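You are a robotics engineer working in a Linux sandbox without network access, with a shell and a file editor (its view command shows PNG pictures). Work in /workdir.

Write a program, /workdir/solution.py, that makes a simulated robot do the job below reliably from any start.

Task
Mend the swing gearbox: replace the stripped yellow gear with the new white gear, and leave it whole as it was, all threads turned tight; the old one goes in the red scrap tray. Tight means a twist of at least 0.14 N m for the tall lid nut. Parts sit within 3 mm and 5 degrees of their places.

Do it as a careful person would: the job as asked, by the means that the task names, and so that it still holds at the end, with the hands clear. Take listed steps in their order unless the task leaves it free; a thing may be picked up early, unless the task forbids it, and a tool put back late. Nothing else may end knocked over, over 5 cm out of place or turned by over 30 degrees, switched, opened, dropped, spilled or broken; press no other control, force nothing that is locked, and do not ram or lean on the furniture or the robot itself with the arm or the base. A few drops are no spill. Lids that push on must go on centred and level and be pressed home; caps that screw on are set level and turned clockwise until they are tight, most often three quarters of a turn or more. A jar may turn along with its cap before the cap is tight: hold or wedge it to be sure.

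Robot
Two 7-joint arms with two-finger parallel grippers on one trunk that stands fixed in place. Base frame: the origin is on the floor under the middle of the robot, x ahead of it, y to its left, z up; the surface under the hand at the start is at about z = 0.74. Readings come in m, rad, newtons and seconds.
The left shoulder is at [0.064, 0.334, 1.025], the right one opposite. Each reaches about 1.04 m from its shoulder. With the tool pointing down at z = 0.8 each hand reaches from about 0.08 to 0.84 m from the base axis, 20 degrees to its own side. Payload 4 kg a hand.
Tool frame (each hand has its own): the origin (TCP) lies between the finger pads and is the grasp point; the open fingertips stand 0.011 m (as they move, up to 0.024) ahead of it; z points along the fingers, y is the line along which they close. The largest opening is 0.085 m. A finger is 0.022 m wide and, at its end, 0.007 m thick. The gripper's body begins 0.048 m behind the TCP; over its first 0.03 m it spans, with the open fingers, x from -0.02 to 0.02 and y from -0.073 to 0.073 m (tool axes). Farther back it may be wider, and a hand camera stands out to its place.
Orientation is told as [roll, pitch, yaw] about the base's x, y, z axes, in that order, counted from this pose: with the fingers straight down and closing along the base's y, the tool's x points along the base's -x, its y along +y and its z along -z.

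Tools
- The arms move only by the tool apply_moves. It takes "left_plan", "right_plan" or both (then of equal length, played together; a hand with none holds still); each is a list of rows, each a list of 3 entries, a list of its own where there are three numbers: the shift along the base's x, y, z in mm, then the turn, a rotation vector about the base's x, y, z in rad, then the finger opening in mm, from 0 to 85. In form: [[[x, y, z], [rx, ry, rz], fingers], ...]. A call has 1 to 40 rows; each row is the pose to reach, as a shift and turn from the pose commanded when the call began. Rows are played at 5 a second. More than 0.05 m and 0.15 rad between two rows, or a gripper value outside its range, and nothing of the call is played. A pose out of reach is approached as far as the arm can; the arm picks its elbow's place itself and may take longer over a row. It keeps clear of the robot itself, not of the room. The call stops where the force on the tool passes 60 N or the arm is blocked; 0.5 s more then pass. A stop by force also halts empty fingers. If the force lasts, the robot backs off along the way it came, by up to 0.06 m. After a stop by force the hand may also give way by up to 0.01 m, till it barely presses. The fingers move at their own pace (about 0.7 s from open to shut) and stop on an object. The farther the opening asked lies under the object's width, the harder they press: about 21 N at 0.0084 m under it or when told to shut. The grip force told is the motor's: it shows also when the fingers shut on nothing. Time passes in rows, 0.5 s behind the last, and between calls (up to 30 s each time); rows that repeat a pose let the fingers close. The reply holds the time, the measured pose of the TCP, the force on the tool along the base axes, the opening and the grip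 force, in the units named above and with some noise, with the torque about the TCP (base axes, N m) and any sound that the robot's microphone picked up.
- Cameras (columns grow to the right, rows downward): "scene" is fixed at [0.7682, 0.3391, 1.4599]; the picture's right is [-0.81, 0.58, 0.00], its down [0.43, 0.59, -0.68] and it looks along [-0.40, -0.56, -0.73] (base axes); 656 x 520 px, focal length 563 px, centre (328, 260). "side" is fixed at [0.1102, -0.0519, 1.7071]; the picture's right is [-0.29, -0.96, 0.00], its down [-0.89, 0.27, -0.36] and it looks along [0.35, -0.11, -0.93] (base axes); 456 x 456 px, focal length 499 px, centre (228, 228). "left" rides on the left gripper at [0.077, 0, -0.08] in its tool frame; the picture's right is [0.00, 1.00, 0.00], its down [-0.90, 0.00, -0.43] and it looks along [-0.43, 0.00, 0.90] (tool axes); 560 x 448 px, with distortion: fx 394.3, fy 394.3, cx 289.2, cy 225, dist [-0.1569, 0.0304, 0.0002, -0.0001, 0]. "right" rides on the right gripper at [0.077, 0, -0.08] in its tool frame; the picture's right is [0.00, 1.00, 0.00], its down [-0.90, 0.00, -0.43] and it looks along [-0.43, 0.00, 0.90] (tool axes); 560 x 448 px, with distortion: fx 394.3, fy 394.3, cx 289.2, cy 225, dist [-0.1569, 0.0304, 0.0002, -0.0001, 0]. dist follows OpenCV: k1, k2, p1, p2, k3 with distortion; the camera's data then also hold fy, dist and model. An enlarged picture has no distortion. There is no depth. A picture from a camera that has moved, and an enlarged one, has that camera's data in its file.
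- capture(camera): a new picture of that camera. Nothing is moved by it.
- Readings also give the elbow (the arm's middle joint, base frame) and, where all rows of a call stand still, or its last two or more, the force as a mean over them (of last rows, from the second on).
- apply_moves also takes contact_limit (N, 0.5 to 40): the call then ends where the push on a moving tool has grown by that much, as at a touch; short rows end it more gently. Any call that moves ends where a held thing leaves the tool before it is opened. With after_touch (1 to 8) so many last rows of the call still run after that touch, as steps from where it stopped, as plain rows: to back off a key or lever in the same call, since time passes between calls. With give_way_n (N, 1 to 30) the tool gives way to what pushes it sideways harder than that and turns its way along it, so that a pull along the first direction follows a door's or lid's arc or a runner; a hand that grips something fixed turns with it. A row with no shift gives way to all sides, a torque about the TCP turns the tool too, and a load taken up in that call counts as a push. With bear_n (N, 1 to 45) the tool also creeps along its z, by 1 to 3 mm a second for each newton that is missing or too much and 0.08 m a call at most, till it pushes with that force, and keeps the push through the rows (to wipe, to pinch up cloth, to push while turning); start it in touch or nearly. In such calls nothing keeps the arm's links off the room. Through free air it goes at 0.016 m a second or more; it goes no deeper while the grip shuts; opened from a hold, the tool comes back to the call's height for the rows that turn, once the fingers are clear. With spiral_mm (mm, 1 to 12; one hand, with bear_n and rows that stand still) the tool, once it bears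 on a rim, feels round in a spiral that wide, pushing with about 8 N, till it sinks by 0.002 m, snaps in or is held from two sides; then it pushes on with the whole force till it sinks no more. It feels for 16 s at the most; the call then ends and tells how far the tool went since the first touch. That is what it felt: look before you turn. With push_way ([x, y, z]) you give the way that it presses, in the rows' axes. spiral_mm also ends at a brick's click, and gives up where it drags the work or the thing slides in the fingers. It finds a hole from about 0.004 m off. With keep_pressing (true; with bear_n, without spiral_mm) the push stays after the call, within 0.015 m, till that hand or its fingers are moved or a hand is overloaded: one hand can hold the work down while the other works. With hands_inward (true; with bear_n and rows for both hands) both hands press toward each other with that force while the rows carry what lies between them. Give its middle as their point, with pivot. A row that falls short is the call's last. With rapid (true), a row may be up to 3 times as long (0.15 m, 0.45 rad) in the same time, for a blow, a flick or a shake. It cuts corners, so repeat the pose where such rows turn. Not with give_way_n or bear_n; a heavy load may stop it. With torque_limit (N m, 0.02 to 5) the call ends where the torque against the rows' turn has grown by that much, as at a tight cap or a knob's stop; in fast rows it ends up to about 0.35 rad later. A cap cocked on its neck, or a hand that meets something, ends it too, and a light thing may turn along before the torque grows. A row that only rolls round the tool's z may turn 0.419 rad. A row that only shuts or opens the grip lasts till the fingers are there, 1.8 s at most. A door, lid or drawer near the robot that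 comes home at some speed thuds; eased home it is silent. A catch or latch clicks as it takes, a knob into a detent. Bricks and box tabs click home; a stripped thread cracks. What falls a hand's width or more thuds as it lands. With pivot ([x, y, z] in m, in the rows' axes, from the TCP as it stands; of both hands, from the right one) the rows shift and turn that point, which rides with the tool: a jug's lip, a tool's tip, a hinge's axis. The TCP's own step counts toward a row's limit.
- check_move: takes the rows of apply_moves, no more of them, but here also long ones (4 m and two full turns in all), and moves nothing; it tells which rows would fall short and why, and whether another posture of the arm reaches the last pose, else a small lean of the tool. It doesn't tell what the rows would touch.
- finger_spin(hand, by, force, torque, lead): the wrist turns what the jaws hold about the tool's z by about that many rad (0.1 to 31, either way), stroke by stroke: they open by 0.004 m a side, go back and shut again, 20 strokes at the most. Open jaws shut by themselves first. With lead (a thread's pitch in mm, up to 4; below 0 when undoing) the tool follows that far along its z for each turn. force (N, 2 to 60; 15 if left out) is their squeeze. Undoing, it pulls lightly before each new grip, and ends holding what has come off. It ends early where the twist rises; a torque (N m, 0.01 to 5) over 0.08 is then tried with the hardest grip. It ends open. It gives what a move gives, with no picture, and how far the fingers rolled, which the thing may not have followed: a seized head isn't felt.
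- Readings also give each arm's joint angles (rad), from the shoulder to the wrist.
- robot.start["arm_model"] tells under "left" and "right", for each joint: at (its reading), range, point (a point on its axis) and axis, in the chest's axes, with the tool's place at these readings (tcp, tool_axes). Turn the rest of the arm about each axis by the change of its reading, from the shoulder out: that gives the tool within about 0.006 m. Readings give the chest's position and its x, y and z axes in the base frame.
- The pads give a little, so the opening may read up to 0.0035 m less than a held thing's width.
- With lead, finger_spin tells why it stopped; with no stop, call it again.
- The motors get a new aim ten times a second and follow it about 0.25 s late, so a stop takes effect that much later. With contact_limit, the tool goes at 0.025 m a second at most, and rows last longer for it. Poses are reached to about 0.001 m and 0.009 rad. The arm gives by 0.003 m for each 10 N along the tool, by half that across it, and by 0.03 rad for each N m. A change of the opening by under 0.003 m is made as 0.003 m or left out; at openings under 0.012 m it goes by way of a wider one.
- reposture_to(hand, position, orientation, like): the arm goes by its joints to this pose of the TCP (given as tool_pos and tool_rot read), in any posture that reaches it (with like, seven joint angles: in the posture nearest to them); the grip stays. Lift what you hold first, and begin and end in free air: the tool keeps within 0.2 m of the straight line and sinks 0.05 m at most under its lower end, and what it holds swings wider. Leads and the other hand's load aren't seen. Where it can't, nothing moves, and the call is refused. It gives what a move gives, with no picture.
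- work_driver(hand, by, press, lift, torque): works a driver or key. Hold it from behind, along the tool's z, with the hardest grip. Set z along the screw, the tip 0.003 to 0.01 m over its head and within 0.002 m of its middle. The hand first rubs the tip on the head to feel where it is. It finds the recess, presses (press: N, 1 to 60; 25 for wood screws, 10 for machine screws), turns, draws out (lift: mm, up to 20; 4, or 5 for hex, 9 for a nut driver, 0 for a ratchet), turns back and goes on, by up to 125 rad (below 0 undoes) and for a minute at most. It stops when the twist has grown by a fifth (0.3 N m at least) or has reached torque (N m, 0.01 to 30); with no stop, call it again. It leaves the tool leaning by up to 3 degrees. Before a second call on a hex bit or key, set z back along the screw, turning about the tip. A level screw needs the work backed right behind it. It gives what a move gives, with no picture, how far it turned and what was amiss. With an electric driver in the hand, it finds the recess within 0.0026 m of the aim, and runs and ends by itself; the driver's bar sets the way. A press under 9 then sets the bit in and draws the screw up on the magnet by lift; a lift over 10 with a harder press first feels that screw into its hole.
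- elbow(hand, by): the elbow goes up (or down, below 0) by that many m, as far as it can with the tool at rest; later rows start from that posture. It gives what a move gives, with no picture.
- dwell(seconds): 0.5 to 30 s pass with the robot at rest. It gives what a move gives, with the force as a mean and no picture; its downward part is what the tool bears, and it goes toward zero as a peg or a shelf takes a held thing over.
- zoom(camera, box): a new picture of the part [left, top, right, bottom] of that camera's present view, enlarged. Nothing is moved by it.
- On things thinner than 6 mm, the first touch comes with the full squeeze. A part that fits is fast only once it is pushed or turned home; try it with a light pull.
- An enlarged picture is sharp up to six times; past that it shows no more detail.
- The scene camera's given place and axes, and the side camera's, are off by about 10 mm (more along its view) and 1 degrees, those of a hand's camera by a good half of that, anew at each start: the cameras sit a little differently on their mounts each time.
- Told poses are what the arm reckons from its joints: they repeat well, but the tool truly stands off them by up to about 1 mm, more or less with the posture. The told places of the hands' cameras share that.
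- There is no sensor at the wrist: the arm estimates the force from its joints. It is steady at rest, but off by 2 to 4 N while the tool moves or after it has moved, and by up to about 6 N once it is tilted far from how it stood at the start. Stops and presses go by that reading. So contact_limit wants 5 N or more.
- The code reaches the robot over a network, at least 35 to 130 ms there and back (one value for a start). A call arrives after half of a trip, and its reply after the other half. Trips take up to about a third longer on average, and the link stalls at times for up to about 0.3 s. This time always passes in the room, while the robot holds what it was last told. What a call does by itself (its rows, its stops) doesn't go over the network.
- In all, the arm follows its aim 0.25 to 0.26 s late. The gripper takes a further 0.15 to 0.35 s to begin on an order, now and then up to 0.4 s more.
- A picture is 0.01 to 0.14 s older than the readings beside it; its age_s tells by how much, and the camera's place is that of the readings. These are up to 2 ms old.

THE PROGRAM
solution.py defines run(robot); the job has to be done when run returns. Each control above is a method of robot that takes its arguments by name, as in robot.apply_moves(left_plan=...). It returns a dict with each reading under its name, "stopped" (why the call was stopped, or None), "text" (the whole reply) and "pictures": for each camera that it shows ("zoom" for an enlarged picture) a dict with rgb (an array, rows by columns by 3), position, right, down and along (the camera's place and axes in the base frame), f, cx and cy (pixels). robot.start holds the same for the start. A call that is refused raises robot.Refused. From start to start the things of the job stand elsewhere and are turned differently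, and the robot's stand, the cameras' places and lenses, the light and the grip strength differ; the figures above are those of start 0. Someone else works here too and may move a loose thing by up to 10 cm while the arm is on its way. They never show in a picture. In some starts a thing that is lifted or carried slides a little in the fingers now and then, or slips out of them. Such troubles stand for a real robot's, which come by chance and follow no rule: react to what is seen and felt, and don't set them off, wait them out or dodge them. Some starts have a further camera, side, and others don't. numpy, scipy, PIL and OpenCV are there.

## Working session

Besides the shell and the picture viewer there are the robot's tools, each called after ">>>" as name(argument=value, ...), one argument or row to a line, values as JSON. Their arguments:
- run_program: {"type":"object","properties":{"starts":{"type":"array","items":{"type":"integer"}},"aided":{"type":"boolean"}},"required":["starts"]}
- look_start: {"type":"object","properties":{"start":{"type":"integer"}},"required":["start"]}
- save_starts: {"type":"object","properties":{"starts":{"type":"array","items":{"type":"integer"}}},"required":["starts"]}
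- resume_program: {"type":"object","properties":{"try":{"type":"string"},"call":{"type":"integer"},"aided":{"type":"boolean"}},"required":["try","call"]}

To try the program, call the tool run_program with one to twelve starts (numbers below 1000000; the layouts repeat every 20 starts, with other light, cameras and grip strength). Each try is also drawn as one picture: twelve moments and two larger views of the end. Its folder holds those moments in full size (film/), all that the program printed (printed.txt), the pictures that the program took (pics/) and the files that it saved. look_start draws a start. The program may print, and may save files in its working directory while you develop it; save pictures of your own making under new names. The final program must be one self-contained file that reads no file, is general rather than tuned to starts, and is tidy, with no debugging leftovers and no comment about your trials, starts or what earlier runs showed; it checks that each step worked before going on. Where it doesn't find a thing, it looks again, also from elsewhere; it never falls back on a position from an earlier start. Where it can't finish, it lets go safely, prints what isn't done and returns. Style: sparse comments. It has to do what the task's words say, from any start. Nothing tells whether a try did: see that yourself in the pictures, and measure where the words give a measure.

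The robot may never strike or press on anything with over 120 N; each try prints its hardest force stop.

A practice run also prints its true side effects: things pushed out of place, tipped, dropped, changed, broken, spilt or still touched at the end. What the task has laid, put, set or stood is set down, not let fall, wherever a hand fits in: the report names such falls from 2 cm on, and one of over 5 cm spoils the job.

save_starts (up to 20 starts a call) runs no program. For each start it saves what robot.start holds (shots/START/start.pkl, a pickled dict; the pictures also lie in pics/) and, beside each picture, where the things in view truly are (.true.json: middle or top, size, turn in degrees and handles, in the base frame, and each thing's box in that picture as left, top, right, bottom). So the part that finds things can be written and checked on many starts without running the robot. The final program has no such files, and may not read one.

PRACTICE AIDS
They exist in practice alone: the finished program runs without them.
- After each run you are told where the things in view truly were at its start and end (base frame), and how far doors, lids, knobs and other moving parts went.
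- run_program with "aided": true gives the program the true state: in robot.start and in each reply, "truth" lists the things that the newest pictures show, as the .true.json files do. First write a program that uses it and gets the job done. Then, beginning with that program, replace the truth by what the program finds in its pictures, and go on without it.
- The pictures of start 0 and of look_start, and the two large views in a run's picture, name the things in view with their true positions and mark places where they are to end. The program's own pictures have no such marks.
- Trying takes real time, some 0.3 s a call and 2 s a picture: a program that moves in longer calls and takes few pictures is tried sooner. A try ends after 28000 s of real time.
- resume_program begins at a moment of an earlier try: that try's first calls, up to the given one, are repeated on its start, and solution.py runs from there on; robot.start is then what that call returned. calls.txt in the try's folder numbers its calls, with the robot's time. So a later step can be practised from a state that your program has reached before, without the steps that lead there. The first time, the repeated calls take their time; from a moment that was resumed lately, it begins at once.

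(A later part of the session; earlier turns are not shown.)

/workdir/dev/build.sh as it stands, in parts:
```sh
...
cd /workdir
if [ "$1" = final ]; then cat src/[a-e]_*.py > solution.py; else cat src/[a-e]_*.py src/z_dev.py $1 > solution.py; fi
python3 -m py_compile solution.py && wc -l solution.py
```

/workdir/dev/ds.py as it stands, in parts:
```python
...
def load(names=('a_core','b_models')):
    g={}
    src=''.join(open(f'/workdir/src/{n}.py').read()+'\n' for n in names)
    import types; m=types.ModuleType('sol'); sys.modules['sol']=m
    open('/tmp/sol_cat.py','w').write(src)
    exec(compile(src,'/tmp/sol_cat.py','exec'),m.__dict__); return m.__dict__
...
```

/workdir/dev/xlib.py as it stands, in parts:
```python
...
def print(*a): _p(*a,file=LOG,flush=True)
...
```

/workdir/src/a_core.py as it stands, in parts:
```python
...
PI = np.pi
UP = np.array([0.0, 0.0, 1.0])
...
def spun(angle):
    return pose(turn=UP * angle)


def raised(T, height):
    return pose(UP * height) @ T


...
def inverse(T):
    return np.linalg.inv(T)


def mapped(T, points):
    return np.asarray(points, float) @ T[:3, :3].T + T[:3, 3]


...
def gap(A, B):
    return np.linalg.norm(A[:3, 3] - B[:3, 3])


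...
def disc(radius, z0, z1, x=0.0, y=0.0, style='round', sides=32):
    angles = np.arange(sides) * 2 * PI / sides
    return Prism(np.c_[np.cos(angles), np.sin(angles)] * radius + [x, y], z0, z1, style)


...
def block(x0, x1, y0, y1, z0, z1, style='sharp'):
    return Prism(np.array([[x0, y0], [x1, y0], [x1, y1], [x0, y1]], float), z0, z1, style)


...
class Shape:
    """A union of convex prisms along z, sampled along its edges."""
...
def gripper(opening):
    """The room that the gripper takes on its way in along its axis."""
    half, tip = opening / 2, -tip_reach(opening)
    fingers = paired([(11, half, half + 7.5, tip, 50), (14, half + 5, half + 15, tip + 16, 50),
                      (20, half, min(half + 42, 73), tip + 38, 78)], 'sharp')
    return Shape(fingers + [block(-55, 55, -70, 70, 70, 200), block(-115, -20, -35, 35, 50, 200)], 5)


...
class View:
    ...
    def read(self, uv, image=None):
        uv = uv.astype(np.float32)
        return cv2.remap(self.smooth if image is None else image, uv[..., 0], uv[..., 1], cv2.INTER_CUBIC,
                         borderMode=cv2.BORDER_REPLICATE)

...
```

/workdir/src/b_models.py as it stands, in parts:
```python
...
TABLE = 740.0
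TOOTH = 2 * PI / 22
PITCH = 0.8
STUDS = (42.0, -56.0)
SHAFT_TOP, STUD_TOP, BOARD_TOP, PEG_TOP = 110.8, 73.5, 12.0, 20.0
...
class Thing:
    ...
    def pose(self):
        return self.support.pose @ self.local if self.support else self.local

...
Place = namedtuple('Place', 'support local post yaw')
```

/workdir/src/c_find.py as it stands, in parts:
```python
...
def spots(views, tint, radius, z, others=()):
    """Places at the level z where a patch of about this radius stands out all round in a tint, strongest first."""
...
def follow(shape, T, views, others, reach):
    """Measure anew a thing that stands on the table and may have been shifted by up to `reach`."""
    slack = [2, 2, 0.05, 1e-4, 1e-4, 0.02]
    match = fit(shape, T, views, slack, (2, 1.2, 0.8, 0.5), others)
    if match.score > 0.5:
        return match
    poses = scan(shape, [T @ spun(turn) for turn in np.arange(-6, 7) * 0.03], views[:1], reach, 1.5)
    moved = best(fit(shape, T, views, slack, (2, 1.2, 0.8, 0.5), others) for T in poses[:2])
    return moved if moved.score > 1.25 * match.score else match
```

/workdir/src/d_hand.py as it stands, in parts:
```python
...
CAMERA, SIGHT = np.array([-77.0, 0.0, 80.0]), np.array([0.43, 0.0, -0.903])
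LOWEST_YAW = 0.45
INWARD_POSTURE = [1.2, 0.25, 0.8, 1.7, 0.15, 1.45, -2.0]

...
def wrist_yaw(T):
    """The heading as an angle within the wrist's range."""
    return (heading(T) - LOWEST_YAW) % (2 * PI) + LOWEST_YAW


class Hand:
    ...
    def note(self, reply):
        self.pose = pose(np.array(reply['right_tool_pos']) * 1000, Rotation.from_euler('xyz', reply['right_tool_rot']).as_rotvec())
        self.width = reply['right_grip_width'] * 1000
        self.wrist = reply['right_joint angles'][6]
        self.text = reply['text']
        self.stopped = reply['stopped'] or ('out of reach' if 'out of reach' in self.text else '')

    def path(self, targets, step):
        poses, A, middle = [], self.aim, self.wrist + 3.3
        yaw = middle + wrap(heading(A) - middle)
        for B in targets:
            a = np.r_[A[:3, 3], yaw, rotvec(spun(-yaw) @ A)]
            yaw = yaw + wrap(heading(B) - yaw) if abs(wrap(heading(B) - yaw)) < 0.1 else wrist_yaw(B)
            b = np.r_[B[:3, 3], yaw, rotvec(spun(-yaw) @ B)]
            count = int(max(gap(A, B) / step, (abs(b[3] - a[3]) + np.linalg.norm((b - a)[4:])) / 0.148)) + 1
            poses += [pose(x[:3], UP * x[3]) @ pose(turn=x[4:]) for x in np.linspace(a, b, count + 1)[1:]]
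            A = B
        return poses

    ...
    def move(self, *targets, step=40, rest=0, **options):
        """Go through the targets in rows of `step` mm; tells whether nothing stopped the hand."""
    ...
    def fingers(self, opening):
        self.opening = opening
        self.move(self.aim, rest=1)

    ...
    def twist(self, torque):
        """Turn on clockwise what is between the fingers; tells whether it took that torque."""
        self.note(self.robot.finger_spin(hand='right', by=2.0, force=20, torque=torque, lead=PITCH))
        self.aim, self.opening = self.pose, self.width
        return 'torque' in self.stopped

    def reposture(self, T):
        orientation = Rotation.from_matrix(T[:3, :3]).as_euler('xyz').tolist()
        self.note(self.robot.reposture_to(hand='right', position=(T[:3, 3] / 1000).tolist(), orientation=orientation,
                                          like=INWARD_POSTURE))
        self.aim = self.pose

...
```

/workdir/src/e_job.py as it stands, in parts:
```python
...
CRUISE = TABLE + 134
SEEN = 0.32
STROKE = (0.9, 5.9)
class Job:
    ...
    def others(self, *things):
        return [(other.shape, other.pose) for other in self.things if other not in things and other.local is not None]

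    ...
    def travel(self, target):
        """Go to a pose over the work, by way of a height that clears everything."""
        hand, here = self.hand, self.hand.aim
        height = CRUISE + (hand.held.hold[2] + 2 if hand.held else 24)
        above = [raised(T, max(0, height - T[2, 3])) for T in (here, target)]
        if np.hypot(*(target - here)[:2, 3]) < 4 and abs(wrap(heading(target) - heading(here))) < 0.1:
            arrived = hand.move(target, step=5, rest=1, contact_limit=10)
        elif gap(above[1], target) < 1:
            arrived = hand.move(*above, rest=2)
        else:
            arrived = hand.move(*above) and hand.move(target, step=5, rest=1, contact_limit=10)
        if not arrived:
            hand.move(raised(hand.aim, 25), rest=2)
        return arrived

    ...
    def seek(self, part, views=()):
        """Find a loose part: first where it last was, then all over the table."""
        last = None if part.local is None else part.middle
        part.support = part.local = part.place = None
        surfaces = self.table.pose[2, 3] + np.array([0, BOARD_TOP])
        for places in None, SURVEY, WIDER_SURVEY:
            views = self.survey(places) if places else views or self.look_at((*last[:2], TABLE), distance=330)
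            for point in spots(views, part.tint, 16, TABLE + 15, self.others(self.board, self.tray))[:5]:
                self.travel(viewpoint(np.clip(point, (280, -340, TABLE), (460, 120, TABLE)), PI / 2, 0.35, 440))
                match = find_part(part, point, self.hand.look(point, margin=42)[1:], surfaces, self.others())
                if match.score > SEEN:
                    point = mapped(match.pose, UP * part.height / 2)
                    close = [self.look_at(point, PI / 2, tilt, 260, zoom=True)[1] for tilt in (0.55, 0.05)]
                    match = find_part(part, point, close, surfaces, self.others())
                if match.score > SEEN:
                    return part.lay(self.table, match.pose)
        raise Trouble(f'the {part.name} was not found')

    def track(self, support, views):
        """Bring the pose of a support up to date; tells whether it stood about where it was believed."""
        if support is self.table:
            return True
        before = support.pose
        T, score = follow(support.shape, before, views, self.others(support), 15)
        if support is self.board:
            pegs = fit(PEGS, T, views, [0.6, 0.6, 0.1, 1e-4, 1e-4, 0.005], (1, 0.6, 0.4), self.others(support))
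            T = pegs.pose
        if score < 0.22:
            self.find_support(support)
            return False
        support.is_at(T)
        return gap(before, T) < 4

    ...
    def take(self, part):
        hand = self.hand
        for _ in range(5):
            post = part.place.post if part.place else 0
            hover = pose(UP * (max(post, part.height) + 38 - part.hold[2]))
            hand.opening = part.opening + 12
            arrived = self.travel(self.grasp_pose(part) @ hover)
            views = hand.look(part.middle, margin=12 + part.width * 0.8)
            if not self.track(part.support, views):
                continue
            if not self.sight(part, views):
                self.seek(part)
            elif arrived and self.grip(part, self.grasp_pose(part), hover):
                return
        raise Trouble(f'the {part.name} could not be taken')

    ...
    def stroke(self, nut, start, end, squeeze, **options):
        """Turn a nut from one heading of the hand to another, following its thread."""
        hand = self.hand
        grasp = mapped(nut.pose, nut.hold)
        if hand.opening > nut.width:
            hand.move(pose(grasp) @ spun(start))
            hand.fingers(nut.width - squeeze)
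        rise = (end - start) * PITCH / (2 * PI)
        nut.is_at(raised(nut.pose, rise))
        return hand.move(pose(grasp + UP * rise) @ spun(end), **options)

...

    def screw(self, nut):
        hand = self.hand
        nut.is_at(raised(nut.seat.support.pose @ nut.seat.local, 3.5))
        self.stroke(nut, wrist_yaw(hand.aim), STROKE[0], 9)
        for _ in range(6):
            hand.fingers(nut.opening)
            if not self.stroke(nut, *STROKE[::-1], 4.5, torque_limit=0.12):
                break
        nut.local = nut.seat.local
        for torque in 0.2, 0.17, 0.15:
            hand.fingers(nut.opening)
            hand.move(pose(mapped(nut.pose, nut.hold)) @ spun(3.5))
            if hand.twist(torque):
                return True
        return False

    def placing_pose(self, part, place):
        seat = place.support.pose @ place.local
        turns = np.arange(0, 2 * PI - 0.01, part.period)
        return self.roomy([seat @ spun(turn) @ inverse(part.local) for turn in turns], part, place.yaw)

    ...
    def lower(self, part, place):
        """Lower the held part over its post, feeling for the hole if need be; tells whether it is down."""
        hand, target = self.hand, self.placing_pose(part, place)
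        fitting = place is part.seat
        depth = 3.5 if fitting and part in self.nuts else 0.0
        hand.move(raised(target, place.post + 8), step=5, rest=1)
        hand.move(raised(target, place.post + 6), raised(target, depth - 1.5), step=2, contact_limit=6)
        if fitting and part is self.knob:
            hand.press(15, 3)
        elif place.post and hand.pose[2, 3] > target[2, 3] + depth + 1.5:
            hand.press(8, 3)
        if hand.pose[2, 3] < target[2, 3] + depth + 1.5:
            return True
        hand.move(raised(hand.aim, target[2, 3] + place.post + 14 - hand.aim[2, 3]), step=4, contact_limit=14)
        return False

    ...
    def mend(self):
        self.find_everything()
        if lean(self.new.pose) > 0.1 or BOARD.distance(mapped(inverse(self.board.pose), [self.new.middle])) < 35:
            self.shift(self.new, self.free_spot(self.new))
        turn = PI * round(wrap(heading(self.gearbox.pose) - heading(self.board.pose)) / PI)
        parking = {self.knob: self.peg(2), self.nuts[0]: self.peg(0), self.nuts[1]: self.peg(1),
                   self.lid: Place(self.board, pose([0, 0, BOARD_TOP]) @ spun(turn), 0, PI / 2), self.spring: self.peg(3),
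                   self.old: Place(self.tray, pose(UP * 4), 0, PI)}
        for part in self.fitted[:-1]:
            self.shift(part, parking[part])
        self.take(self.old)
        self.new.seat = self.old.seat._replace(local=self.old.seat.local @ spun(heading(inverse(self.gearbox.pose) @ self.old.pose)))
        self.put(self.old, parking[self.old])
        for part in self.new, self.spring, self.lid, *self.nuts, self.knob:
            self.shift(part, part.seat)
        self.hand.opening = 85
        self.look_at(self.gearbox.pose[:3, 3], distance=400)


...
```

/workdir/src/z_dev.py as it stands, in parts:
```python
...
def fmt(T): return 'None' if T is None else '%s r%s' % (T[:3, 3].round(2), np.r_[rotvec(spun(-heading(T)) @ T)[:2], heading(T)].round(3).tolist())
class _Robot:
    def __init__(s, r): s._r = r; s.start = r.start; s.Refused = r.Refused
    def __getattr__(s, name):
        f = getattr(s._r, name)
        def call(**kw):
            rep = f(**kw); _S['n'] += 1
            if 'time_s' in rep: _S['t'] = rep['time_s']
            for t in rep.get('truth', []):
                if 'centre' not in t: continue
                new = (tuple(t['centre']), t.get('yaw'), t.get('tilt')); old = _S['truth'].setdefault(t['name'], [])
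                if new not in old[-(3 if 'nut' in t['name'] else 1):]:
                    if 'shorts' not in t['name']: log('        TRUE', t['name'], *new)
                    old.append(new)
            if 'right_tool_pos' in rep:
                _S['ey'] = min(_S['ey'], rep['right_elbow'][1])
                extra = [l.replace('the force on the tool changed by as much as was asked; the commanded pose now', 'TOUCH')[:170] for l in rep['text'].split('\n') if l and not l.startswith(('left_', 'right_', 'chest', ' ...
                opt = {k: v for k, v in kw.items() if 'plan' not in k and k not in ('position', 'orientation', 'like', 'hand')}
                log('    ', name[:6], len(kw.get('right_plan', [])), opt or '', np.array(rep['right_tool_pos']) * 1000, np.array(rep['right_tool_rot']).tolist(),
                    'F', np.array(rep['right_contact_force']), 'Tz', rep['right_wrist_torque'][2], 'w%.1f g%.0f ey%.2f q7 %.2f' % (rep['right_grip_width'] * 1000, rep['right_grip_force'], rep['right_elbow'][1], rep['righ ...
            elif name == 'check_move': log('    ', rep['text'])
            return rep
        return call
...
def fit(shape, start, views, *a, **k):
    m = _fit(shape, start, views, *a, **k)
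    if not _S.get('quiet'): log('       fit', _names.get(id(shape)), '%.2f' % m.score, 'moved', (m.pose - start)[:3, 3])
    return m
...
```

View /tmp/m.png

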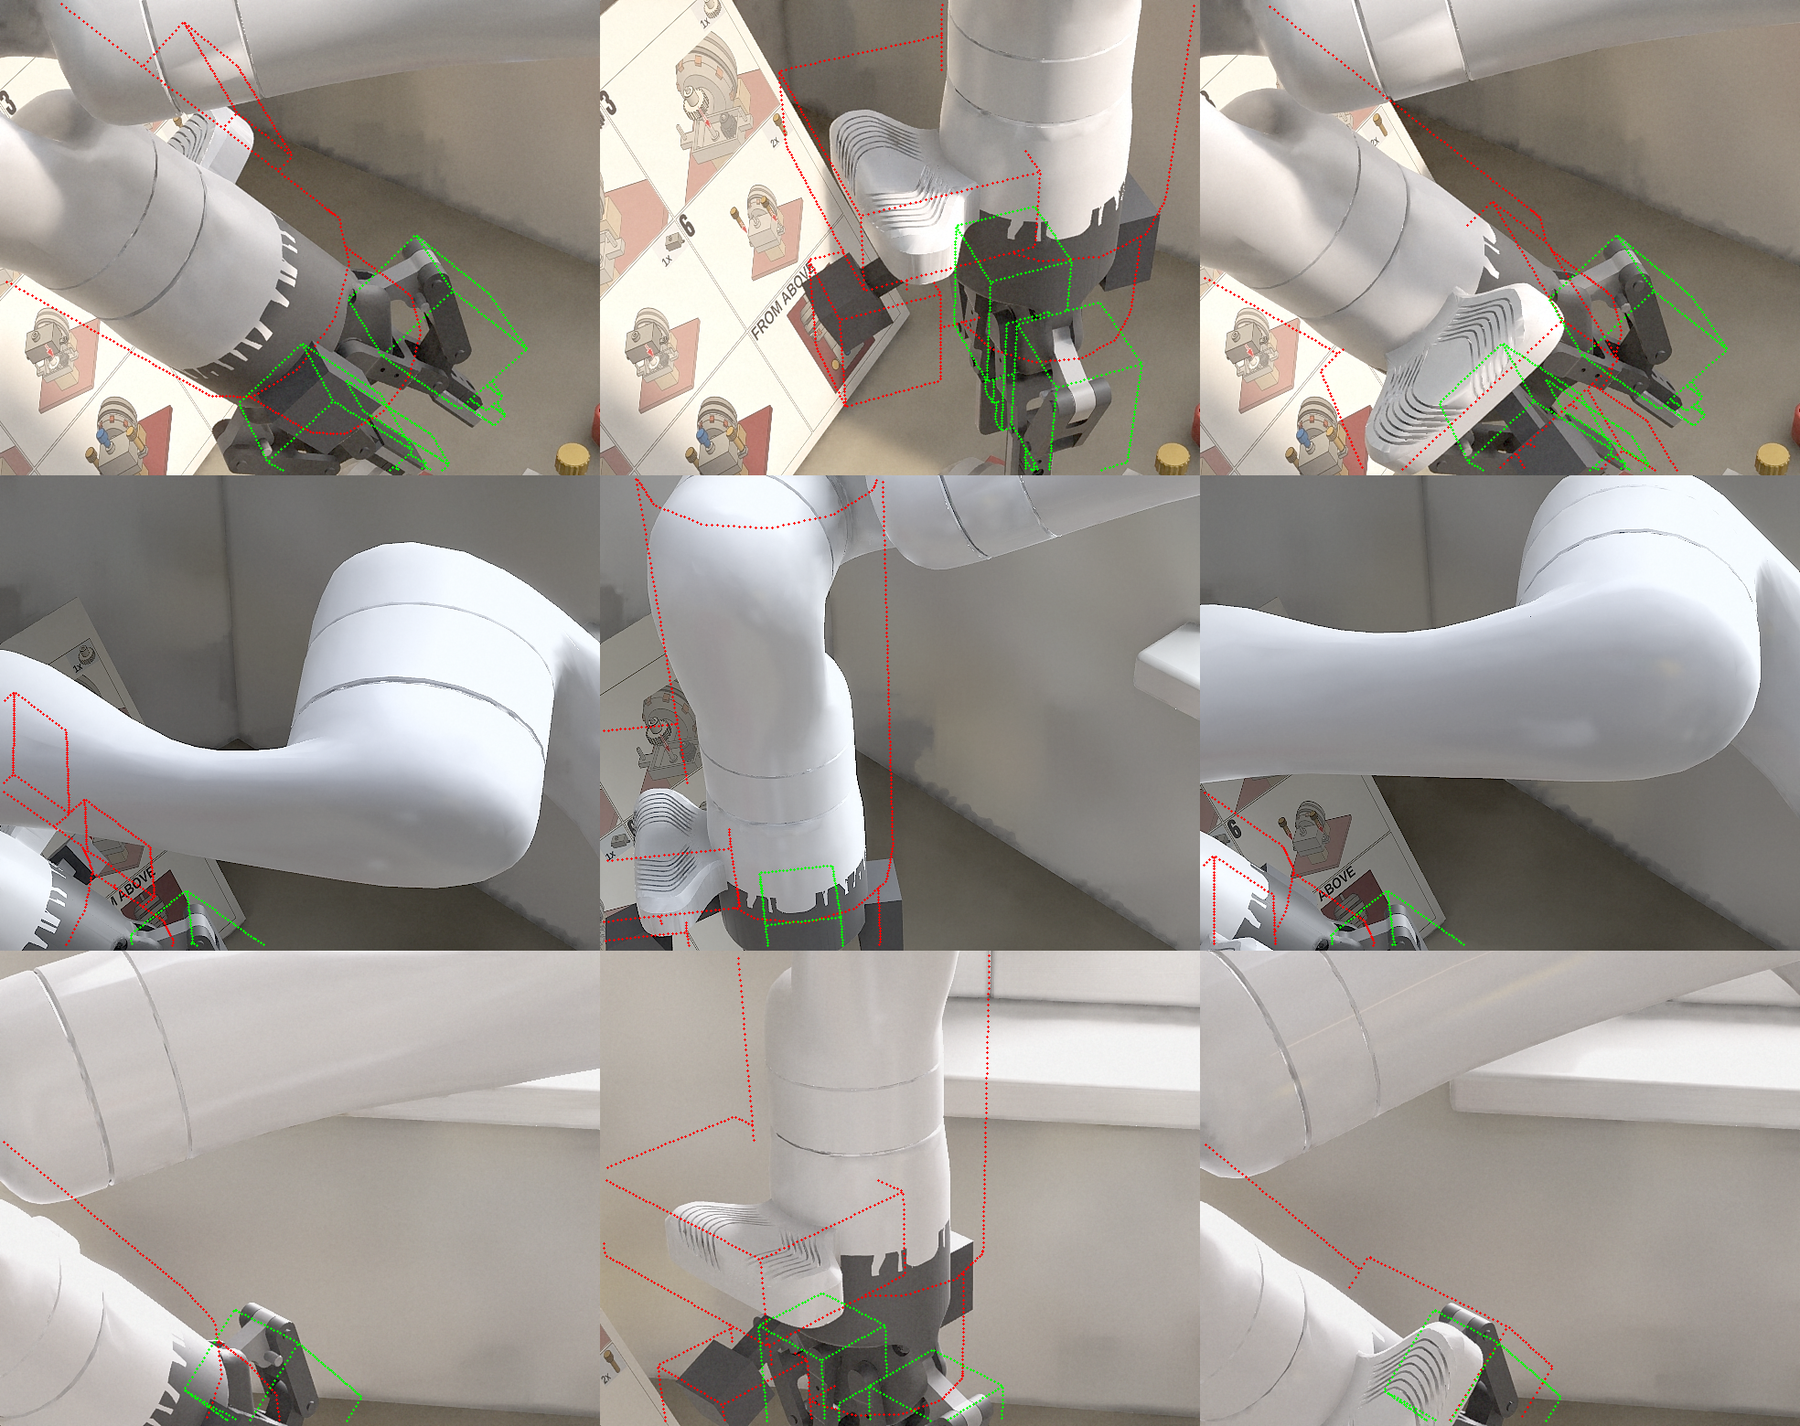

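```bash
cd /workdir && python3 - <<'E'
import re
def sub(f,a,b):
    s=open(f).read(); assert s.count(a)==1,(f,a,s.count(a)); open(f,'w').write(s.replace(a,b))
sub('src/a_core.py',"""    return Shape(fingers + [block(-55, 55, -70, 70, 70, 200), block(-115, -20, -35, 35, 50, 200)], 5)""",
"""    body = [disc(42, 72, 330, sides=8), block(-100, -30, -17, 17, 72, 115), block(-80, -30, -48, 48, 118, 160),
            block(30, 58, -24, 24, 80, 130)]
    return Shape(fingers + body, 5)""")
f='src/d_hand.py'
sub(f,"LOWEST_YAW = 0.45\n","SHOULDER = np.array([64.0, -334.0, 1025.0])\nLOWEST_YAW = 0.45\n")
sub(f,"        self.text = reply['text']\n","        self.elbow = np.array(reply['right_elbow']) * 1000\n        self.text = reply['text']\n")
sub(f,"    def path(self, targets, step):",'''    def elbow_strays(self):
        """Tells whether the elbow has drifted outward. It swings out by itself as the hand turns anticlockwise."""
        inward = np.cross(UP, mapped(self.pose, UP * 290) - SHOULDER)
        return (self.elbow - SHOULDER) @ inward / np.linalg.norm(inward) < 45 * (2.8 - wrist_yaw(self.pose))

    def path(self, targets, step):''')
sub(f,"by=2.0, force=20","by=5.0, force=20")
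f='src/e_job.py'
sub(f,'''        hand, here = self.hand, self.hand.aim
        height = CRUISE''','''        hand = self.hand
        if hand.elbow_strays() and gap(hand.aim, target) > 60 and self.cruise(HOME):
            hand.reposture(HOME)
        return self.cruise(target)

    def cruise(self, target):
        hand, here = self.hand, self.hand.aim
        height = CRUISE''')
sub(f,"SEEN = 0.32","HOME = pose((400, -130, 1030), UP * PI / 2)\nSEEN = 0.32")
s=open(f).read()
a=s.index("    def screw(self, nut):"); b=s.index("    def placing_pose")
s=s[:a]+'''    def screw(self, nut):
        hand = self.hand
        axis = pose(nut.pose[:3, 3])
        turns = np.arange(0, wrist_yaw(hand.aim) - STROKE[0], 0.14)[1:]
        hand.move(*(raised(axis @ spun(-turn) @ inverse(axis) @ hand.aim, -turn * LEAD) for turn in turns))
        nut.local = raised(nut.seat.local, THREAD - turns[-1] * LEAD)
        for _ in range(5):
            hand.fingers(nut.opening)
            self.stroke(nut, STROKE[1], STROKE[0] + 0.3, 4.5)
        nut.local, tight = nut.seat.local, 0
        for _ in range(4):
            hand.fingers(nut.opening)
            hand.move(pose(mapped(nut.pose, nut.hold)) @ spun(3.5))
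            tight = tight + 1 if hand.twist(0.2) else 0
            if tight == 2:
                return True
        return False

'''+s[b:]
s=s.replace("(end - start) * PITCH / (2 * PI)","(end - start) * LEAD").replace("depth = 3.5 if","depth = THREAD if")
open(f,'w').write(s)
sub('src/b_models.py',"PITCH = 0.8\n","PITCH, THREAD = 0.8, 3.5\nLEAD = PITCH / (2 * PI)\n")
sub(f,"self.old: Place(self.tray, pose(UP * 4), 0, PI)}","self.old: Place(self.tray, pose([0, 0, 4] + inverse(self.tray.pose)[:3, 1] * 20), 0, PI)}")
sub(f,"""        T, score = follow(support.shape, before, views, self.others(support), 15)
""","""        T, score = follow(support.shape, before, views, self.others(support), 15)
""")
sub('src/c_find.py',"""    match = fit(shape, T, views, slack, (2, 1.2, 0.8, 0.5), others)
    if match.score > 0.5:
        return match
""","""    still = fit(shape, T, views, [0.4, 0.4, 0.05, 1e-4, 1e-4, 0.003], (1.2, 0.8, 0.5), others)
    match = fit(shape, T, views, slack, (2, 1.2, 0.8, 0.5), others)
    match = match if match.score > 1.15 * still.score else still
    if match.score > 0.5:
        return match
""")
sub(f,"""            for point in spots(views, part.tint, 16, TABLE + 15, self.others(self.board, self.tray))[:5]:
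""","""            for point in [p for p in spots(views, part.tint, 16, TABLE + 15, self.others(self.board, self.tray)) if p[0] < 600][:5]:
""")
sub(f,"PI / 2, tilt, 260, zoom=True)[1] for tilt in (0.55, 0.05)]","PI / 2, np.interp(point[1], [-200, 150], [0.3, 0.0]) + tilt, 260, np.clip((350 - point[0]) / 300, 0, 0.4), zoom=True)[1] for tilt in (0.25, -0.25)]")
sub('src/z_dev.py',"'w%.1f g%.0f ey%.2f q7 %.2f' % (rep['right_grip_width'] * 1000, rep['right_grip_force'], rep['right_elbow'][1], rep['right_joint angles'][6])",
 "'w%.1f g%.0f ey%.2f sw%.0f q7 %.2f' % (rep['right_grip_width'] * 1000, rep['right_grip_force'], rep['right_elbow'][1], _swivel(rep), rep['right_joint angles'][6])")
sub('src/z_dev.py',"class _Robot:","""def _swivel(rep):
    T = pose(np.array(rep['right_tool_pos']) * 1000, Rotation.from_euler('xyz', rep['right_tool_rot']).as_rotvec())
    inward = np.cross(UP, mapped(T, UP * 290) - SHOULDER)
    return (np.array(rep['right_elbow']) * 1000 - SHOULDER) @ inward / np.linalg.norm(inward) - 45 * (2.8 - wrist_yaw(T))
class _Robot:""")
E
grep -n "roll" src/d_hand.py | head -3; python3 - <<'E'
import sys; sys.path.insert(0,'/workdir/dev')
from ds import *
g=load(('a_core','b_models','c_find','d_hand'))
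for roll in (0,0.3): 
    T=g['viewpoint'](np.array([260,-250,750.]),np.pi/2,0.3,260,roll); print(T[:3,3],T[:3,2])
E
dev/build.sh
```

```text
14:def viewpoint(point, yaw, tilt, distance, roll=0.0):
16:    T = spun(yaw) @ pose(turn=[0, tilt, 0]) @ pose(turn=[roll, 0, 0])
[ 260.    -237.505  908.151] [0.    0.296 0.955]
[ 305.741 -239.548  901.547] [0.296 0.282 0.913]
1113 solution.py
```

>>> run_program(
  starts=[40,41,45,46,47,48,49,50,51,52,53,55],
  aided=true,
)

```text
start 40: the program ran to its end; ended at 1300 s after 474 calls; force stops 0; side effects: none; picture: runs/027_start40/film.png
truly, at the start (base frame, m): new white gear middle [0.273, -0.125, 0.75], turned -86.0 degrees; gearbox lid middle [0.39, -0.157, 0.816], turned -90.0 degrees; tall lid nut middle [0.39, -0.108, 0.822], turned -90.0 degrees; tall lid nut middle [0.39, -0.206, 0.822], turned -90.0 degrees; blue swing knob middle [0.39, -0.15, 0.851], turned -90.0 degrees; scrap top [0.413, -0.335, 0.744], turned -109.0 degrees; gearbox leaflet middle [0.683, -0.016, 0.873], turned -89.0 degrees; red scrap tray middle [0.413, -0.335, 0.754], turned -109.0 degrees; table fan motor middle [0.439, -0.147, 0.795], turned -90.0 degrees; gearbox parts board middle [0.355, 0.035, 0.75], turned -90.0 degrees
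truly, at the end (base frame, m): new white gear middle [0.375, -0.16, 0.802], turned -3.0 degrees; gearbox lid middle [0.376, -0.167, 0.816], turned -85.0 degrees; tall lid nut middle [0.371, -0.119, 0.822], turned 93.0 degrees; tall lid nut middle [0.38, -0.216, 0.822], turned 4.0 degrees; blue swing knob middle [0.375, -0.161, 0.853], turned -86.0 degrees; stripped yellow gear middle [0.414, -0.315, 0.754], turned -74.0 degrees; scrap top [0.413, -0.335, 0.744], turned -109.0 degrees; table fan motor middle [0.424, -0.153, 0.795], turned -85.0 degrees; red scrap tray middle [0.413, -0.335, 0.754], turned -109.0 degrees; gearbox parts board middle [0.355, 0.035, 0.75], turned -90.0 degrees; red work shorts middle [0.437, 0.395, 0.767], its own corners (two of the hem, then the upper outer ends) [[0.48, 0.357, 0.741], [0.475, 0.484, 0.741], [0.477, 0.425, 0.753], [0.526, 0.395, 0.741]], the middle of its top edge [0.461, 0.536, 0.774], 24% lying open; gearbox leaflet middle [0.683, -0.016, 0.873], turned -89.0 degrees
The gearbox is mended.
t=1300 elbow -0.36 calls 474

start 41: the program ran to its end; ended at 100 s after 69 calls; force stops 0; side effects: none; picture: runs/027_start41/film.png
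truly, at the start (base frame, m): new white gear middle [0.489, 0.003, 0.757], turned 14.0 degrees; gearbox lid middle [0.39, -0.157, 0.816], turned -90.0 degrees; tall lid nut middle [0.39, -0.108, 0.822], turned -90.0 degrees; tall lid nut middle [0.39, -0.206, 0.822], turned -90.0 degrees; blue swing knob middle [0.39, -0.15, 0.851], turned -90.0 degrees; scrap top [0.461, -0.374, 0.744], turned -56.0 degrees; gearbox parts board middle [0.445, 0.107, 0.75], turned -115.0 degrees; table fan motor middle [0.439, -0.147, 0.795], turned -90.0 degrees; red scrap tray middle [0.461, -0.374, 0.754], turned -56.0 degrees; gearbox leaflet middle [0.725, -0.201, 0.873], turned -90.0 degrees
truly, at the end (base frame, m): new white gear middle [0.489, 0.003, 0.757], turned 14.0 degrees; gearbox lid middle [0.39, -0.157, 0.816], turned -90.0 degrees; tall lid nut middle [0.39, -0.108, 0.822], turned -90.0 degrees; tall lid nut middle [0.39, -0.206, 0.822], turned -90.0 degrees; blue swing knob middle [0.39, -0.15, 0.851], turned -90.0 degrees; scrap top [0.461, -0.374, 0.744], turned -56.0 degrees; table fan motor middle [0.439, -0.147, 0.795], turned -90.0 degrees; gearbox parts board middle [0.445, 0.107, 0.75], turned -115.0 degrees; gearbox leaflet middle [0.725, -0.201, 0.873], turned -90.0 degrees; red scrap tray middle [0.461, -0.374, 0.754], turned -56.0 degrees; red work shorts middle [0.437, 0.395, 0.767], its own corners (two of the hem, then the upper outer ends) [[0.48, 0.357, 0.741], [0.475, 0.484, 0.741], [0.478, 0.425, 0.753], [0.526, 0.395, 0.741]], the middle of its top edge [0.461, 0.536, 0.774], 24% lying open
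Not done: the new gear could not be taken.
t=100 elbow -0.37 calls 69

start 45: the program ran to its end; ended at 494 s after 227 calls; force stops 0; side effects: none; picture: runs/027_start45/film.png
truly, at the start (base frame, m): new white gear middle [0.259, -0.259, 0.75], turned -43.0 degrees; gearbox lid middle [0.39, -0.257, 0.816], turned -90.0 degrees; tall lid nut middle [0.39, -0.208, 0.822], turned -90.0 degrees; tall lid nut middle [0.39, -0.306, 0.822], turned -90.0 degrees; blue swing knob middle [0.39, -0.25, 0.851], turned -90.0 degrees; scrap top [0.308, -0.426, 0.744], turned -70.0 degrees; gearbox leaflet middle [0.675, -0.164, 0.873], turned -89.0 degrees; table fan motor middle [0.439, -0.247, 0.795], turned -90.0 degrees; gearbox parts board middle [0.355, -0.065, 0.75], turned -90.0 degrees; red scrap tray middle [0.308, -0.426, 0.754], turned -70.0 degrees
truly, at the end (base frame, m): black crank gear middle [0.39, -0.277, 0.8], turned -90.0 degrees; new white gear middle [0.259, -0.259, 0.75], turned -43.0 degrees; clutch spring middle [0.293, -0.099, 0.758], turned -157.0 degrees; gearbox lid middle [0.356, -0.072, 0.77], turned -90.0 degrees; tall lid nut middle [0.417, -0.023, 0.772], turned -59.0 degrees; tall lid nut middle [0.417, -0.108, 0.772], turned -57.0 degrees; blue swing knob middle [0.294, -0.032, 0.764], turned -180.0 degrees; scrap top [0.308, -0.426, 0.744], turned -70.0 degrees; red scrap tray middle [0.308, -0.426, 0.754], turned -70.0 degrees; table fan motor middle [0.439, -0.247, 0.795], turned -90.0 degrees; gearbox parts board middle [0.355, -0.065, 0.75], turned -90.0 degrees; gearbox leaflet middle [0.675, -0.164, 0.873], turned -89.0 degrees; red work shorts middle [0.437, 0.295, 0.767], its own corners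 (two of the hem, then the upper outer ends) [[0.48, 0.257, 0.741], [0.475, 0.384, 0.741], [0.478, 0.325, 0.753], [0.526, 0.295, 0.741]], the middle of its top edge [0.461, 0.436, 0.774], 24% lying open
Not done: the new gear could not be taken.
t=494 elbow -0.43 calls 227

start 46: the program ran to its end; ended at 957 s after 415 calls; force stops 0; side effects: none; picture: runs/027_start46/film.png
truly, at the start (base frame, m): new white gear middle [0.296, 0.022, 0.762], turned -97.0 degrees; gearbox lid middle [0.39, -0.157, 0.816], turned -90.0 degrees; tall lid nut middle [0.39, -0.108, 0.822], turned -90.0 degrees; tall lid nut middle [0.39, -0.206, 0.822], turned -90.0 degrees; blue swing knob middle [0.39, -0.15, 0.851], turned -90.0 degrees; scrap top [0.301, -0.34, 0.744], turned -80.0 degrees; gearbox leaflet middle [0.741, -0.083, 0.873], turned -82.0 degrees; table fan motor middle [0.439, -0.147, 0.795], turned -90.0 degrees; gearbox parts board middle [0.333, 0.065, 0.75], turned -106.0 degrees; red scrap tray middle [0.301, -0.34, 0.754], turned -80.0 degrees
truly, at the end (base frame, m): new white gear middle [0.39, -0.15, 0.802], turned -23.0 degrees; gearbox lid middle [0.39, -0.158, 0.816], turned -90.0 degrees; tall lid nut middle [0.39, -0.108, 0.822], turned -2.0 degrees; tall lid nut middle [0.39, -0.206, 0.822], turned -2.0 degrees; blue swing knob middle [0.39, -0.15, 0.851], turned -90.0 degrees; stripped yellow gear middle [0.303, -0.319, 0.754], turned -78.0 degrees; scrap top [0.301, -0.34, 0.744], turned -80.0 degrees; table fan motor middle [0.439, -0.147, 0.795], turned -90.0 degrees; red scrap tray middle [0.301, -0.34, 0.754], turned -80.0 degrees; gearbox parts board middle [0.334, 0.065, 0.75], turned -106.0 degrees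; red work shorts middle [0.437, 0.395, 0.767], its own corners (two of the hem, then the upper outer ends) [[0.48, 0.357, 0.741], [0.475, 0.484, 0.741], [0.477, 0.425, 0.753], [0.526, 0.395, 0.741]], the middle of its top edge [0.461, 0.536, 0.774], 24% lying open; gearbox leaflet middle [0.741, -0.083, 0.873], turned -82.0 degrees
The gearbox is mended.
t=957 elbow -0.40 calls 415

start 47: the program ran to its end; ended at 891 s after 379 calls; force stops 0; side effects: none; picture: runs/027_start47/film.png
truly, at the start (base frame, m): new white gear middle [0.311, -0.121, 0.75], turned -99.0 degrees; gearbox lid middle [0.39, -0.157, 0.816], turned -90.0 degrees; tall lid nut middle [0.39, -0.108, 0.822], turned -90.0 degrees; tall lid nut middle [0.39, -0.206, 0.822], turned -90.0 degrees; blue swing knob middle [0.39, -0.15, 0.851], turned -90.0 degrees; scrap top [0.396, -0.326, 0.744], turned -127.0 degrees; red scrap tray middle [0.396, -0.326, 0.754], turned -127.0 degrees; table fan motor middle [0.439, -0.147, 0.795], turned -90.0 degrees; gearbox parts board middle [0.355, 0.035, 0.75], turned -90.0 degrees; gearbox leaflet middle [0.731, -0.103, 0.873], turned -92.0 degrees
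truly, at the end (base frame, m): new white gear middle [0.39, -0.15, 0.802], turned -24.0 degrees; gearbox lid middle [0.39, -0.157, 0.816], turned -90.0 degrees; tall lid nut middle [0.39, -0.108, 0.822], turned 0.0 degrees; tall lid nut middle [0.39, -0.206, 0.822], turned -1.0 degrees; blue swing knob middle [0.39, -0.15, 0.853], turned -90.0 degrees; stripped yellow gear middle [0.396, -0.306, 0.754], turned -76.0 degrees; scrap top [0.396, -0.326, 0.744], turned -127.0 degrees; table fan motor middle [0.439, -0.147, 0.795], turned -90.0 degrees; red scrap tray middle [0.396, -0.326, 0.754], turned -127.0 degrees; gearbox parts board middle [0.355, 0.035, 0.75], turned -90.0 degrees; gearbox leaflet middle [0.731, -0.103, 0.873], turned -92.0 degrees; red work shorts middle [0.437, 0.395, 0.767], its own corners (two of the hem, then the upper outer ends) [[0.48, 0.357, 0.741], [0.475, 0.484, 0.741], [0.477, 0.425, 0.753], [0.526, 0.395, 0.741]], the middle of its top edge [0.461, 0.536, 0.774], 24% lying open
The gearbox is mended.
t=891 elbow -0.36 calls 379

start 48: the program ran to its end; ended at 478 s after 222 calls; force stops 0; side effects: gb lid is still touched; picture: runs/027_start48/film.png
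truly, at the start (base frame, m): new white gear middle [0.565, 0.09, 0.762], turned -43.0 degrees; gearbox lid middle [0.39, -0.157, 0.816], turned -90.0 degrees; tall lid nut middle [0.39, -0.108, 0.822], turned -90.0 degrees; tall lid nut middle [0.39, -0.206, 0.822], turned -90.0 degrees; blue swing knob middle [0.39, -0.15, 0.851], turned -90.0 degrees; scrap top [0.439, -0.316, 0.744], turned -79.0 degrees; red scrap tray middle [0.439, -0.316, 0.754], turned -79.0 degrees; gearbox parts board middle [0.464, 0.077, 0.75], turned -59.0 degrees; gearbox leaflet middle [0.723, -0.125, 0.873], turned -93.0 degrees; table fan motor middle [0.439, -0.147, 0.795], turned -90.0 degrees
truly, at the end (base frame, m): black crank gear middle [0.39, -0.177, 0.8], turned -90.0 degrees; new white gear middle [0.266, -0.15, 0.75], turned -39.0 degrees; clutch spring middle [0.39, -0.15, 0.818], turned -90.0 degrees; gearbox lid middle [0.467, 0.072, 0.782], turned -59.0 degrees; tall lid nut middle [0.496, 0.145, 0.772], turned -49.0 degrees; tall lid nut middle [0.539, 0.072, 0.772], turned -49.0 degrees; blue swing knob middle [0.394, 0.075, 0.764], turned -172.0 degrees; stripped yellow gear middle [0.39, -0.15, 0.802], turned -90.0 degrees; scrap top [0.439, -0.316, 0.744], turned -79.0 degrees; gearbox parts board middle [0.464, 0.077, 0.75], turned -59.0 degrees; table fan motor middle [0.439, -0.147, 0.795], turned -90.0 degrees; gearbox leaflet middle [0.723, -0.125, 0.873], turned -93.0 degrees; red work shorts middle [0.437, 0.395, 0.767], its own corners (two of the hem, then the upper outer ends) [[0.48, 0.357, 0.741], [0.475, 0.484, 0.741], [0.478, 0.425, 0.753], [0.526, 0.395, 0.741]], the middle of its top edge [0.461, 0.536, 0.774], 24% lying open; red scrap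 tray middle [0.439, -0.316, 0.754], turned -79.0 degrees
Not done: the lid would not go in its place.
t=478 elbow -0.36 calls 222

start 49: the program ran to its end; ended at 565 s after 316 calls; force stops 0; side effects: none; picture: runs/027_start49/film.png
truly, at the start (base frame, m): new white gear middle [0.355, 0.016, 0.762], turned -160.0 degrees; gearbox lid middle [0.39, -0.157, 0.816], turned -90.0 degrees; tall lid nut middle [0.39, -0.108, 0.822], turned -90.0 degrees; tall lid nut middle [0.39, -0.206, 0.822], turned -90.0 degrees; blue swing knob middle [0.39, -0.15, 0.851], turned -90.0 degrees; scrap top [0.427, -0.387, 0.744], turned -61.0 degrees; gearbox leaflet middle [0.683, -0.196, 0.873], turned -88.0 degrees; red scrap tray middle [0.427, -0.387, 0.754], turned -61.0 degrees; table fan motor middle [0.439, -0.147, 0.795], turned -90.0 degrees; gearbox parts board middle [0.348, 0.056, 0.75], turned -125.0 degrees
truly, at the end (base frame, m): black crank gear middle [0.39, -0.177, 0.8], turned -90.0 degrees; new white gear middle [0.265, -0.15, 0.75], turned -157.0 degrees; clutch spring middle [0.381, -0.107, 0.754], turned -143.0 degrees; gearbox lid middle [0.344, 0.051, 0.77], turned -125.0 degrees; tall lid nut middle [0.422, 0.055, 0.772], turned -48.0 degrees; tall lid nut middle [0.375, -0.014, 0.772], turned 8.0 degrees; blue swing knob middle [0.316, 0.12, 0.764], turned -170.0 degrees; stripped yellow gear middle [0.39, -0.15, 0.802], turned -90.0 degrees; scrap top [0.427, -0.387, 0.744], turned -61.0 degrees; table fan motor middle [0.439, -0.147, 0.795], turned -90.0 degrees; gearbox leaflet middle [0.683, -0.196, 0.873], turned -88.0 degrees; red scrap tray middle [0.427, -0.387, 0.754], turned -61.0 degrees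; red work shorts middle [0.437, 0.395, 0.767], its own corners (two of the hem, then the upper outer ends) [[0.48, 0.357, 0.741], [0.475, 0.484, 0.741], [0.478, 0.425, 0.753], [0.526, 0.395, 0.741]], the middle of its top edge [0.461, 0.536, 0.774], 24% lying open; gearbox parts board middle [0.348, 0.056, 0.75], turned -125.0 degrees
Not done: the spring was not found.
t=565 elbow -0.40 calls 316

start 50: the program ran to its end; ended at 681 s after 354 calls; force stops 0; side effects: none; picture: runs/027_start50/film.png
truly, at the start (base frame, m): new white gear middle [0.281, 0.013, 0.762], turned -148.0 degrees; gearbox lid middle [0.39, -0.207, 0.816], turned -90.0 degrees; tall lid nut middle [0.39, -0.158, 0.822], turned -90.0 degrees; tall lid nut middle [0.39, -0.256, 0.822], turned -90.0 degrees; blue swing knob middle [0.39, -0.2, 0.851], turned -90.0 degrees; scrap top [0.359, -0.409, 0.744], turned -85.0 degrees; gearbox parts board middle [0.359, -0.015, 0.75], turned -106.0 degrees; red scrap tray middle [0.359, -0.409, 0.754], turned -85.0 degrees; table fan motor middle [0.439, -0.197, 0.795], turned -90.0 degrees; gearbox leaflet middle [0.728, -0.215, 0.873], turned -94.0 degrees
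truly, at the end (base frame, m): black crank gear middle [0.39, -0.227, 0.8], turned -87.0 degrees; new white gear middle [0.39, -0.2, 0.802], turned -74.0 degrees; clutch spring middle [0.365, -0.156, 0.754], turned -107.0 degrees; gearbox lid middle [0.358, -0.02, 0.77], turned -106.0 degrees; tall lid nut middle [0.431, 0.009, 0.772], turned -40.0 degrees; tall lid nut middle [0.408, -0.072, 0.772], turned -51.0 degrees; blue swing knob middle [0.31, 0.036, 0.764], turned -174.0 degrees; stripped yellow gear middle [0.359, -0.388, 0.754], turned -82.0 degrees; scrap top [0.359, -0.409, 0.744], turned -85.0 degrees; gearbox parts board middle [0.36, -0.014, 0.75], turned -106.0 degrees; table fan motor middle [0.439, -0.197, 0.795], turned -90.0 degrees; red work shorts middle [0.437, 0.345, 0.767], its own corners (two of the hem, then the upper outer ends) [[0.48, 0.307, 0.741], [0.475, 0.434, 0.741], [0.478, 0.375, 0.753], [0.526, 0.345, 0.741]], the middle of its top edge [0.461, 0.486, 0.774], 24% lying open
Not done: the spring was not found.
t=680 elbow -0.40 calls 354

start 51: the program ran to its end; ended at 900 s after 361 calls; force stops 0; side effects: none; picture: runs/027_start51/film.png
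truly, at the start (base frame, m): new white gear middle [0.314, -0.069, 0.75], turned -126.0 degrees; gearbox lid middle [0.39, -0.157, 0.816], turned -90.0 degrees; tall lid nut middle [0.39, -0.108, 0.822], turned -90.0 degrees; tall lid nut middle [0.39, -0.206, 0.822], turned -90.0 degrees; blue swing knob middle [0.39, -0.15, 0.851], turned -90.0 degrees; scrap top [0.379, -0.375, 0.744], turned -113.0 degrees; gearbox parts board middle [0.355, 0.035, 0.75], turned -90.0 degrees; red scrap tray middle [0.379, -0.375, 0.754], turned -113.0 degrees; table fan motor middle [0.439, -0.147, 0.795], turned -90.0 degrees; gearbox leaflet middle [0.677, -0.14, 0.873], turned -79.0 degrees
truly, at the end (base frame, m): new white gear middle [0.39, -0.15, 0.802], turned -25.0 degrees; gearbox lid middle [0.39, -0.157, 0.816], turned -90.0 degrees; tall lid nut middle [0.39, -0.108, 0.822], turned 2.0 degrees; tall lid nut middle [0.39, -0.206, 0.822], turned 3.0 degrees; blue swing knob middle [0.39, -0.15, 0.851], turned -91.0 degrees; stripped yellow gear middle [0.38, -0.355, 0.754], turned -78.0 degrees; scrap top [0.379, -0.375, 0.744], turned -113.0 degrees; table fan motor middle [0.439, -0.147, 0.795], turned -90.0 degrees; red scrap tray middle [0.379, -0.375, 0.754], turned -113.0 degrees; gearbox leaflet middle [0.677, -0.14, 0.873], turned -79.0 degrees; gearbox parts board middle [0.355, 0.035, 0.75], turned -90.0 degrees; red work shorts middle [0.437, 0.395, 0.767], its own corners (two of the hem, then the upper outer ends) [[0.48, 0.357, 0.741], [0.475, 0.484, 0.741], [0.478, 0.425, 0.753], [0.526, 0.395, 0.741]], the middle of its top edge [0.461, 0.536, 0.774], 24% lying open
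The gearbox is mended.
t=900 elbow -0.34 calls 361

start 52: the program ran to its end; ended at 885 s after 367 calls; force stops 0; side effects: none; picture: runs/027_start52/film.png
truly, at the start (base frame, m): new white gear middle [0.297, -0.184, 0.75], turned 138.0 degrees; gearbox lid middle [0.39, -0.157, 0.816], turned -90.0 degrees; tall lid nut middle [0.39, -0.108, 0.822], turned -90.0 degrees; tall lid nut middle [0.39, -0.206, 0.822], turned -90.0 degrees; blue swing knob middle [0.39, -0.15, 0.851], turned -90.0 degrees; scrap top [0.455, -0.353, 0.744], turned -96.0 degrees; gearbox parts board middle [0.355, 0.035, 0.75], turned -90.0 degrees; table fan motor middle [0.439, -0.147, 0.795], turned -90.0 degrees; red scrap tray middle [0.455, -0.353, 0.754], turned -96.0 degrees; gearbox leaflet middle [0.686, -0.092, 0.873], turned -104.0 degrees
truly, at the end (base frame, m): new white gear middle [0.39, -0.15, 0.802], turned -122.0 degrees; gearbox lid middle [0.39, -0.158, 0.816], turned -90.0 degrees; tall lid nut middle [0.39, -0.108, 0.822], turned -2.0 degrees; tall lid nut middle [0.39, -0.206, 0.822], turned 1.0 degrees; blue swing knob middle [0.39, -0.15, 0.851], turned -90.0 degrees; stripped yellow gear middle [0.456, -0.333, 0.754], turned -77.0 degrees; scrap top [0.455, -0.353, 0.744], turned -96.0 degrees; table fan motor middle [0.439, -0.147, 0.795], turned -90.0 degrees; red scrap tray middle [0.455, -0.353, 0.754], turned -96.0 degrees; gearbox parts board middle [0.355, 0.035, 0.75], turned -90.0 degrees; gearbox leaflet middle [0.686, -0.092, 0.873], turned -104.0 degrees; red work shorts middle [0.437, 0.395, 0.767], its own corners (two of the hem, then the upper outer ends) [[0.48, 0.357, 0.741], [0.475, 0.484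, 0.741], [0.478, 0.425, 0.753], [0.526, 0.395, 0.741]], the middle of its top edge [0.461, 0.536, 0.774], 24% lying open
The gearbox is mended.
t=885 elbow -0.35 calls 367

start 53: the program ran to its end; ended at 935 s after 381 calls; force stops 0; side effects: none; picture: runs/027_start53/film.png
truly, at the start (base frame, m): new white gear middle [0.35, 0.063, 0.762], turned 58.0 degrees; gearbox lid middle [0.39, -0.157, 0.816], turned -90.0 degrees; tall lid nut middle [0.39, -0.108, 0.822], turned -90.0 degrees; tall lid nut middle [0.39, -0.206, 0.822], turned -90.0 degrees; blue swing knob middle [0.39, -0.15, 0.851], turned -90.0 degrees; scrap top [0.498, -0.37, 0.744], turned -100.0 degrees; red scrap tray middle [0.498, -0.37, 0.754], turned -100.0 degrees; table fan motor middle [0.439, -0.147, 0.795], turned -90.0 degrees; gearbox leaflet middle [0.723, -0.171, 0.873], turned -98.0 degrees; gearbox parts board middle [0.335, 0.08, 0.75], turned -123.0 degrees
truly, at the end (base frame, m): gearbox lid middle [0.39, -0.157, 0.816], turned -90.0 degrees; tall lid nut middle [0.39, -0.108, 0.822], turned -3.0 degrees; tall lid nut middle [0.39, -0.206, 0.822], turned 5.0 degrees; blue swing knob middle [0.39, -0.15, 0.851], turned -91.0 degrees; stripped yellow gear middle [0.499, -0.349, 0.754], turned -65.0 degrees; scrap top [0.498, -0.37, 0.744], turned -100.0 degrees; table fan motor middle [0.439, -0.147, 0.795], turned -90.0 degrees; red scrap tray middle [0.498, -0.37, 0.754], turned -100.0 degrees; gearbox leaflet middle [0.723, -0.171, 0.873], turned -98.0 degrees; gearbox parts board middle [0.336, 0.081, 0.75], turned -123.0 degrees; red work shorts middle [0.437, 0.395, 0.767], its own corners (two of the hem, then the upper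 outer ends) [[0.48, 0.357, 0.741], [0.475, 0.484, 0.741], [0.478, 0.425, 0.753], [0.526, 0.395, 0.741]], the middle of its top edge [0.461, 0.536, 0.774], 24% lying open
The gearbox is mended.
t=935 elbow -0.34 calls 381

start 55: the program ran to its end; ended at 300 s after 155 calls; force stops 0; side effects: none; picture: runs/027_start55/film.png
truly, at the start (base frame, m): new white gear middle [0.413, -0.002, 0.762], turned -17.0 degrees; gearbox lid middle [0.39, -0.157, 0.816], turned -90.0 degrees; tall lid nut middle [0.39, -0.108, 0.822], turned -90.0 degrees; tall lid nut middle [0.39, -0.206, 0.822], turned -90.0 degrees; blue swing knob middle [0.39, -0.15, 0.851], turned -90.0 degrees; scrap top [0.483, -0.378, 0.744], turned -80.0 degrees; gearbox leaflet middle [0.705, -0.078, 0.873], turned -87.0 degrees; table fan motor middle [0.439, -0.147, 0.795], turned -90.0 degrees; red scrap tray middle [0.483, -0.378, 0.754], turned -80.0 degrees; gearbox parts board middle [0.397, 0.056, 0.75], turned -78.0 degrees
truly, at the end (base frame, m): new white gear middle [0.265, -0.15, 0.75], turned -22.0 degrees; gearbox lid middle [0.39, -0.157, 0.817], turned -90.0 degrees; tall lid nut middle [0.378, 0.027, 0.76], turned -69.0 degrees; tall lid nut middle [0.39, -0.206, 0.822], turned -90.0 degrees; blue swing knob middle [0.329, 0.077, 0.764], turned 156.0 degrees; scrap top [0.483, -0.378, 0.744], turned -80.0 degrees; gearbox parts board middle [0.397, 0.056, 0.75], turned -78.0 degrees; table fan motor middle [0.439, -0.147, 0.795], turned -90.0 degrees; red work shorts middle [0.437, 0.395, 0.767], its own corners (two of the hem, then the upper outer ends) [[0.48, 0.357, 0.741], [0.475, 0.484, 0.741], [0.478, 0.425, 0.753], [0.526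, 0.395, 0.741]], the middle of its top edge [0.461, 0.536, 0.774], 24% lying open; gearbox leaflet middle [0.705, -0.078, 0.873], turned -87.0 degrees
Not done: the lid nut was not found.
t=300 elbow -0.34 calls 155
```

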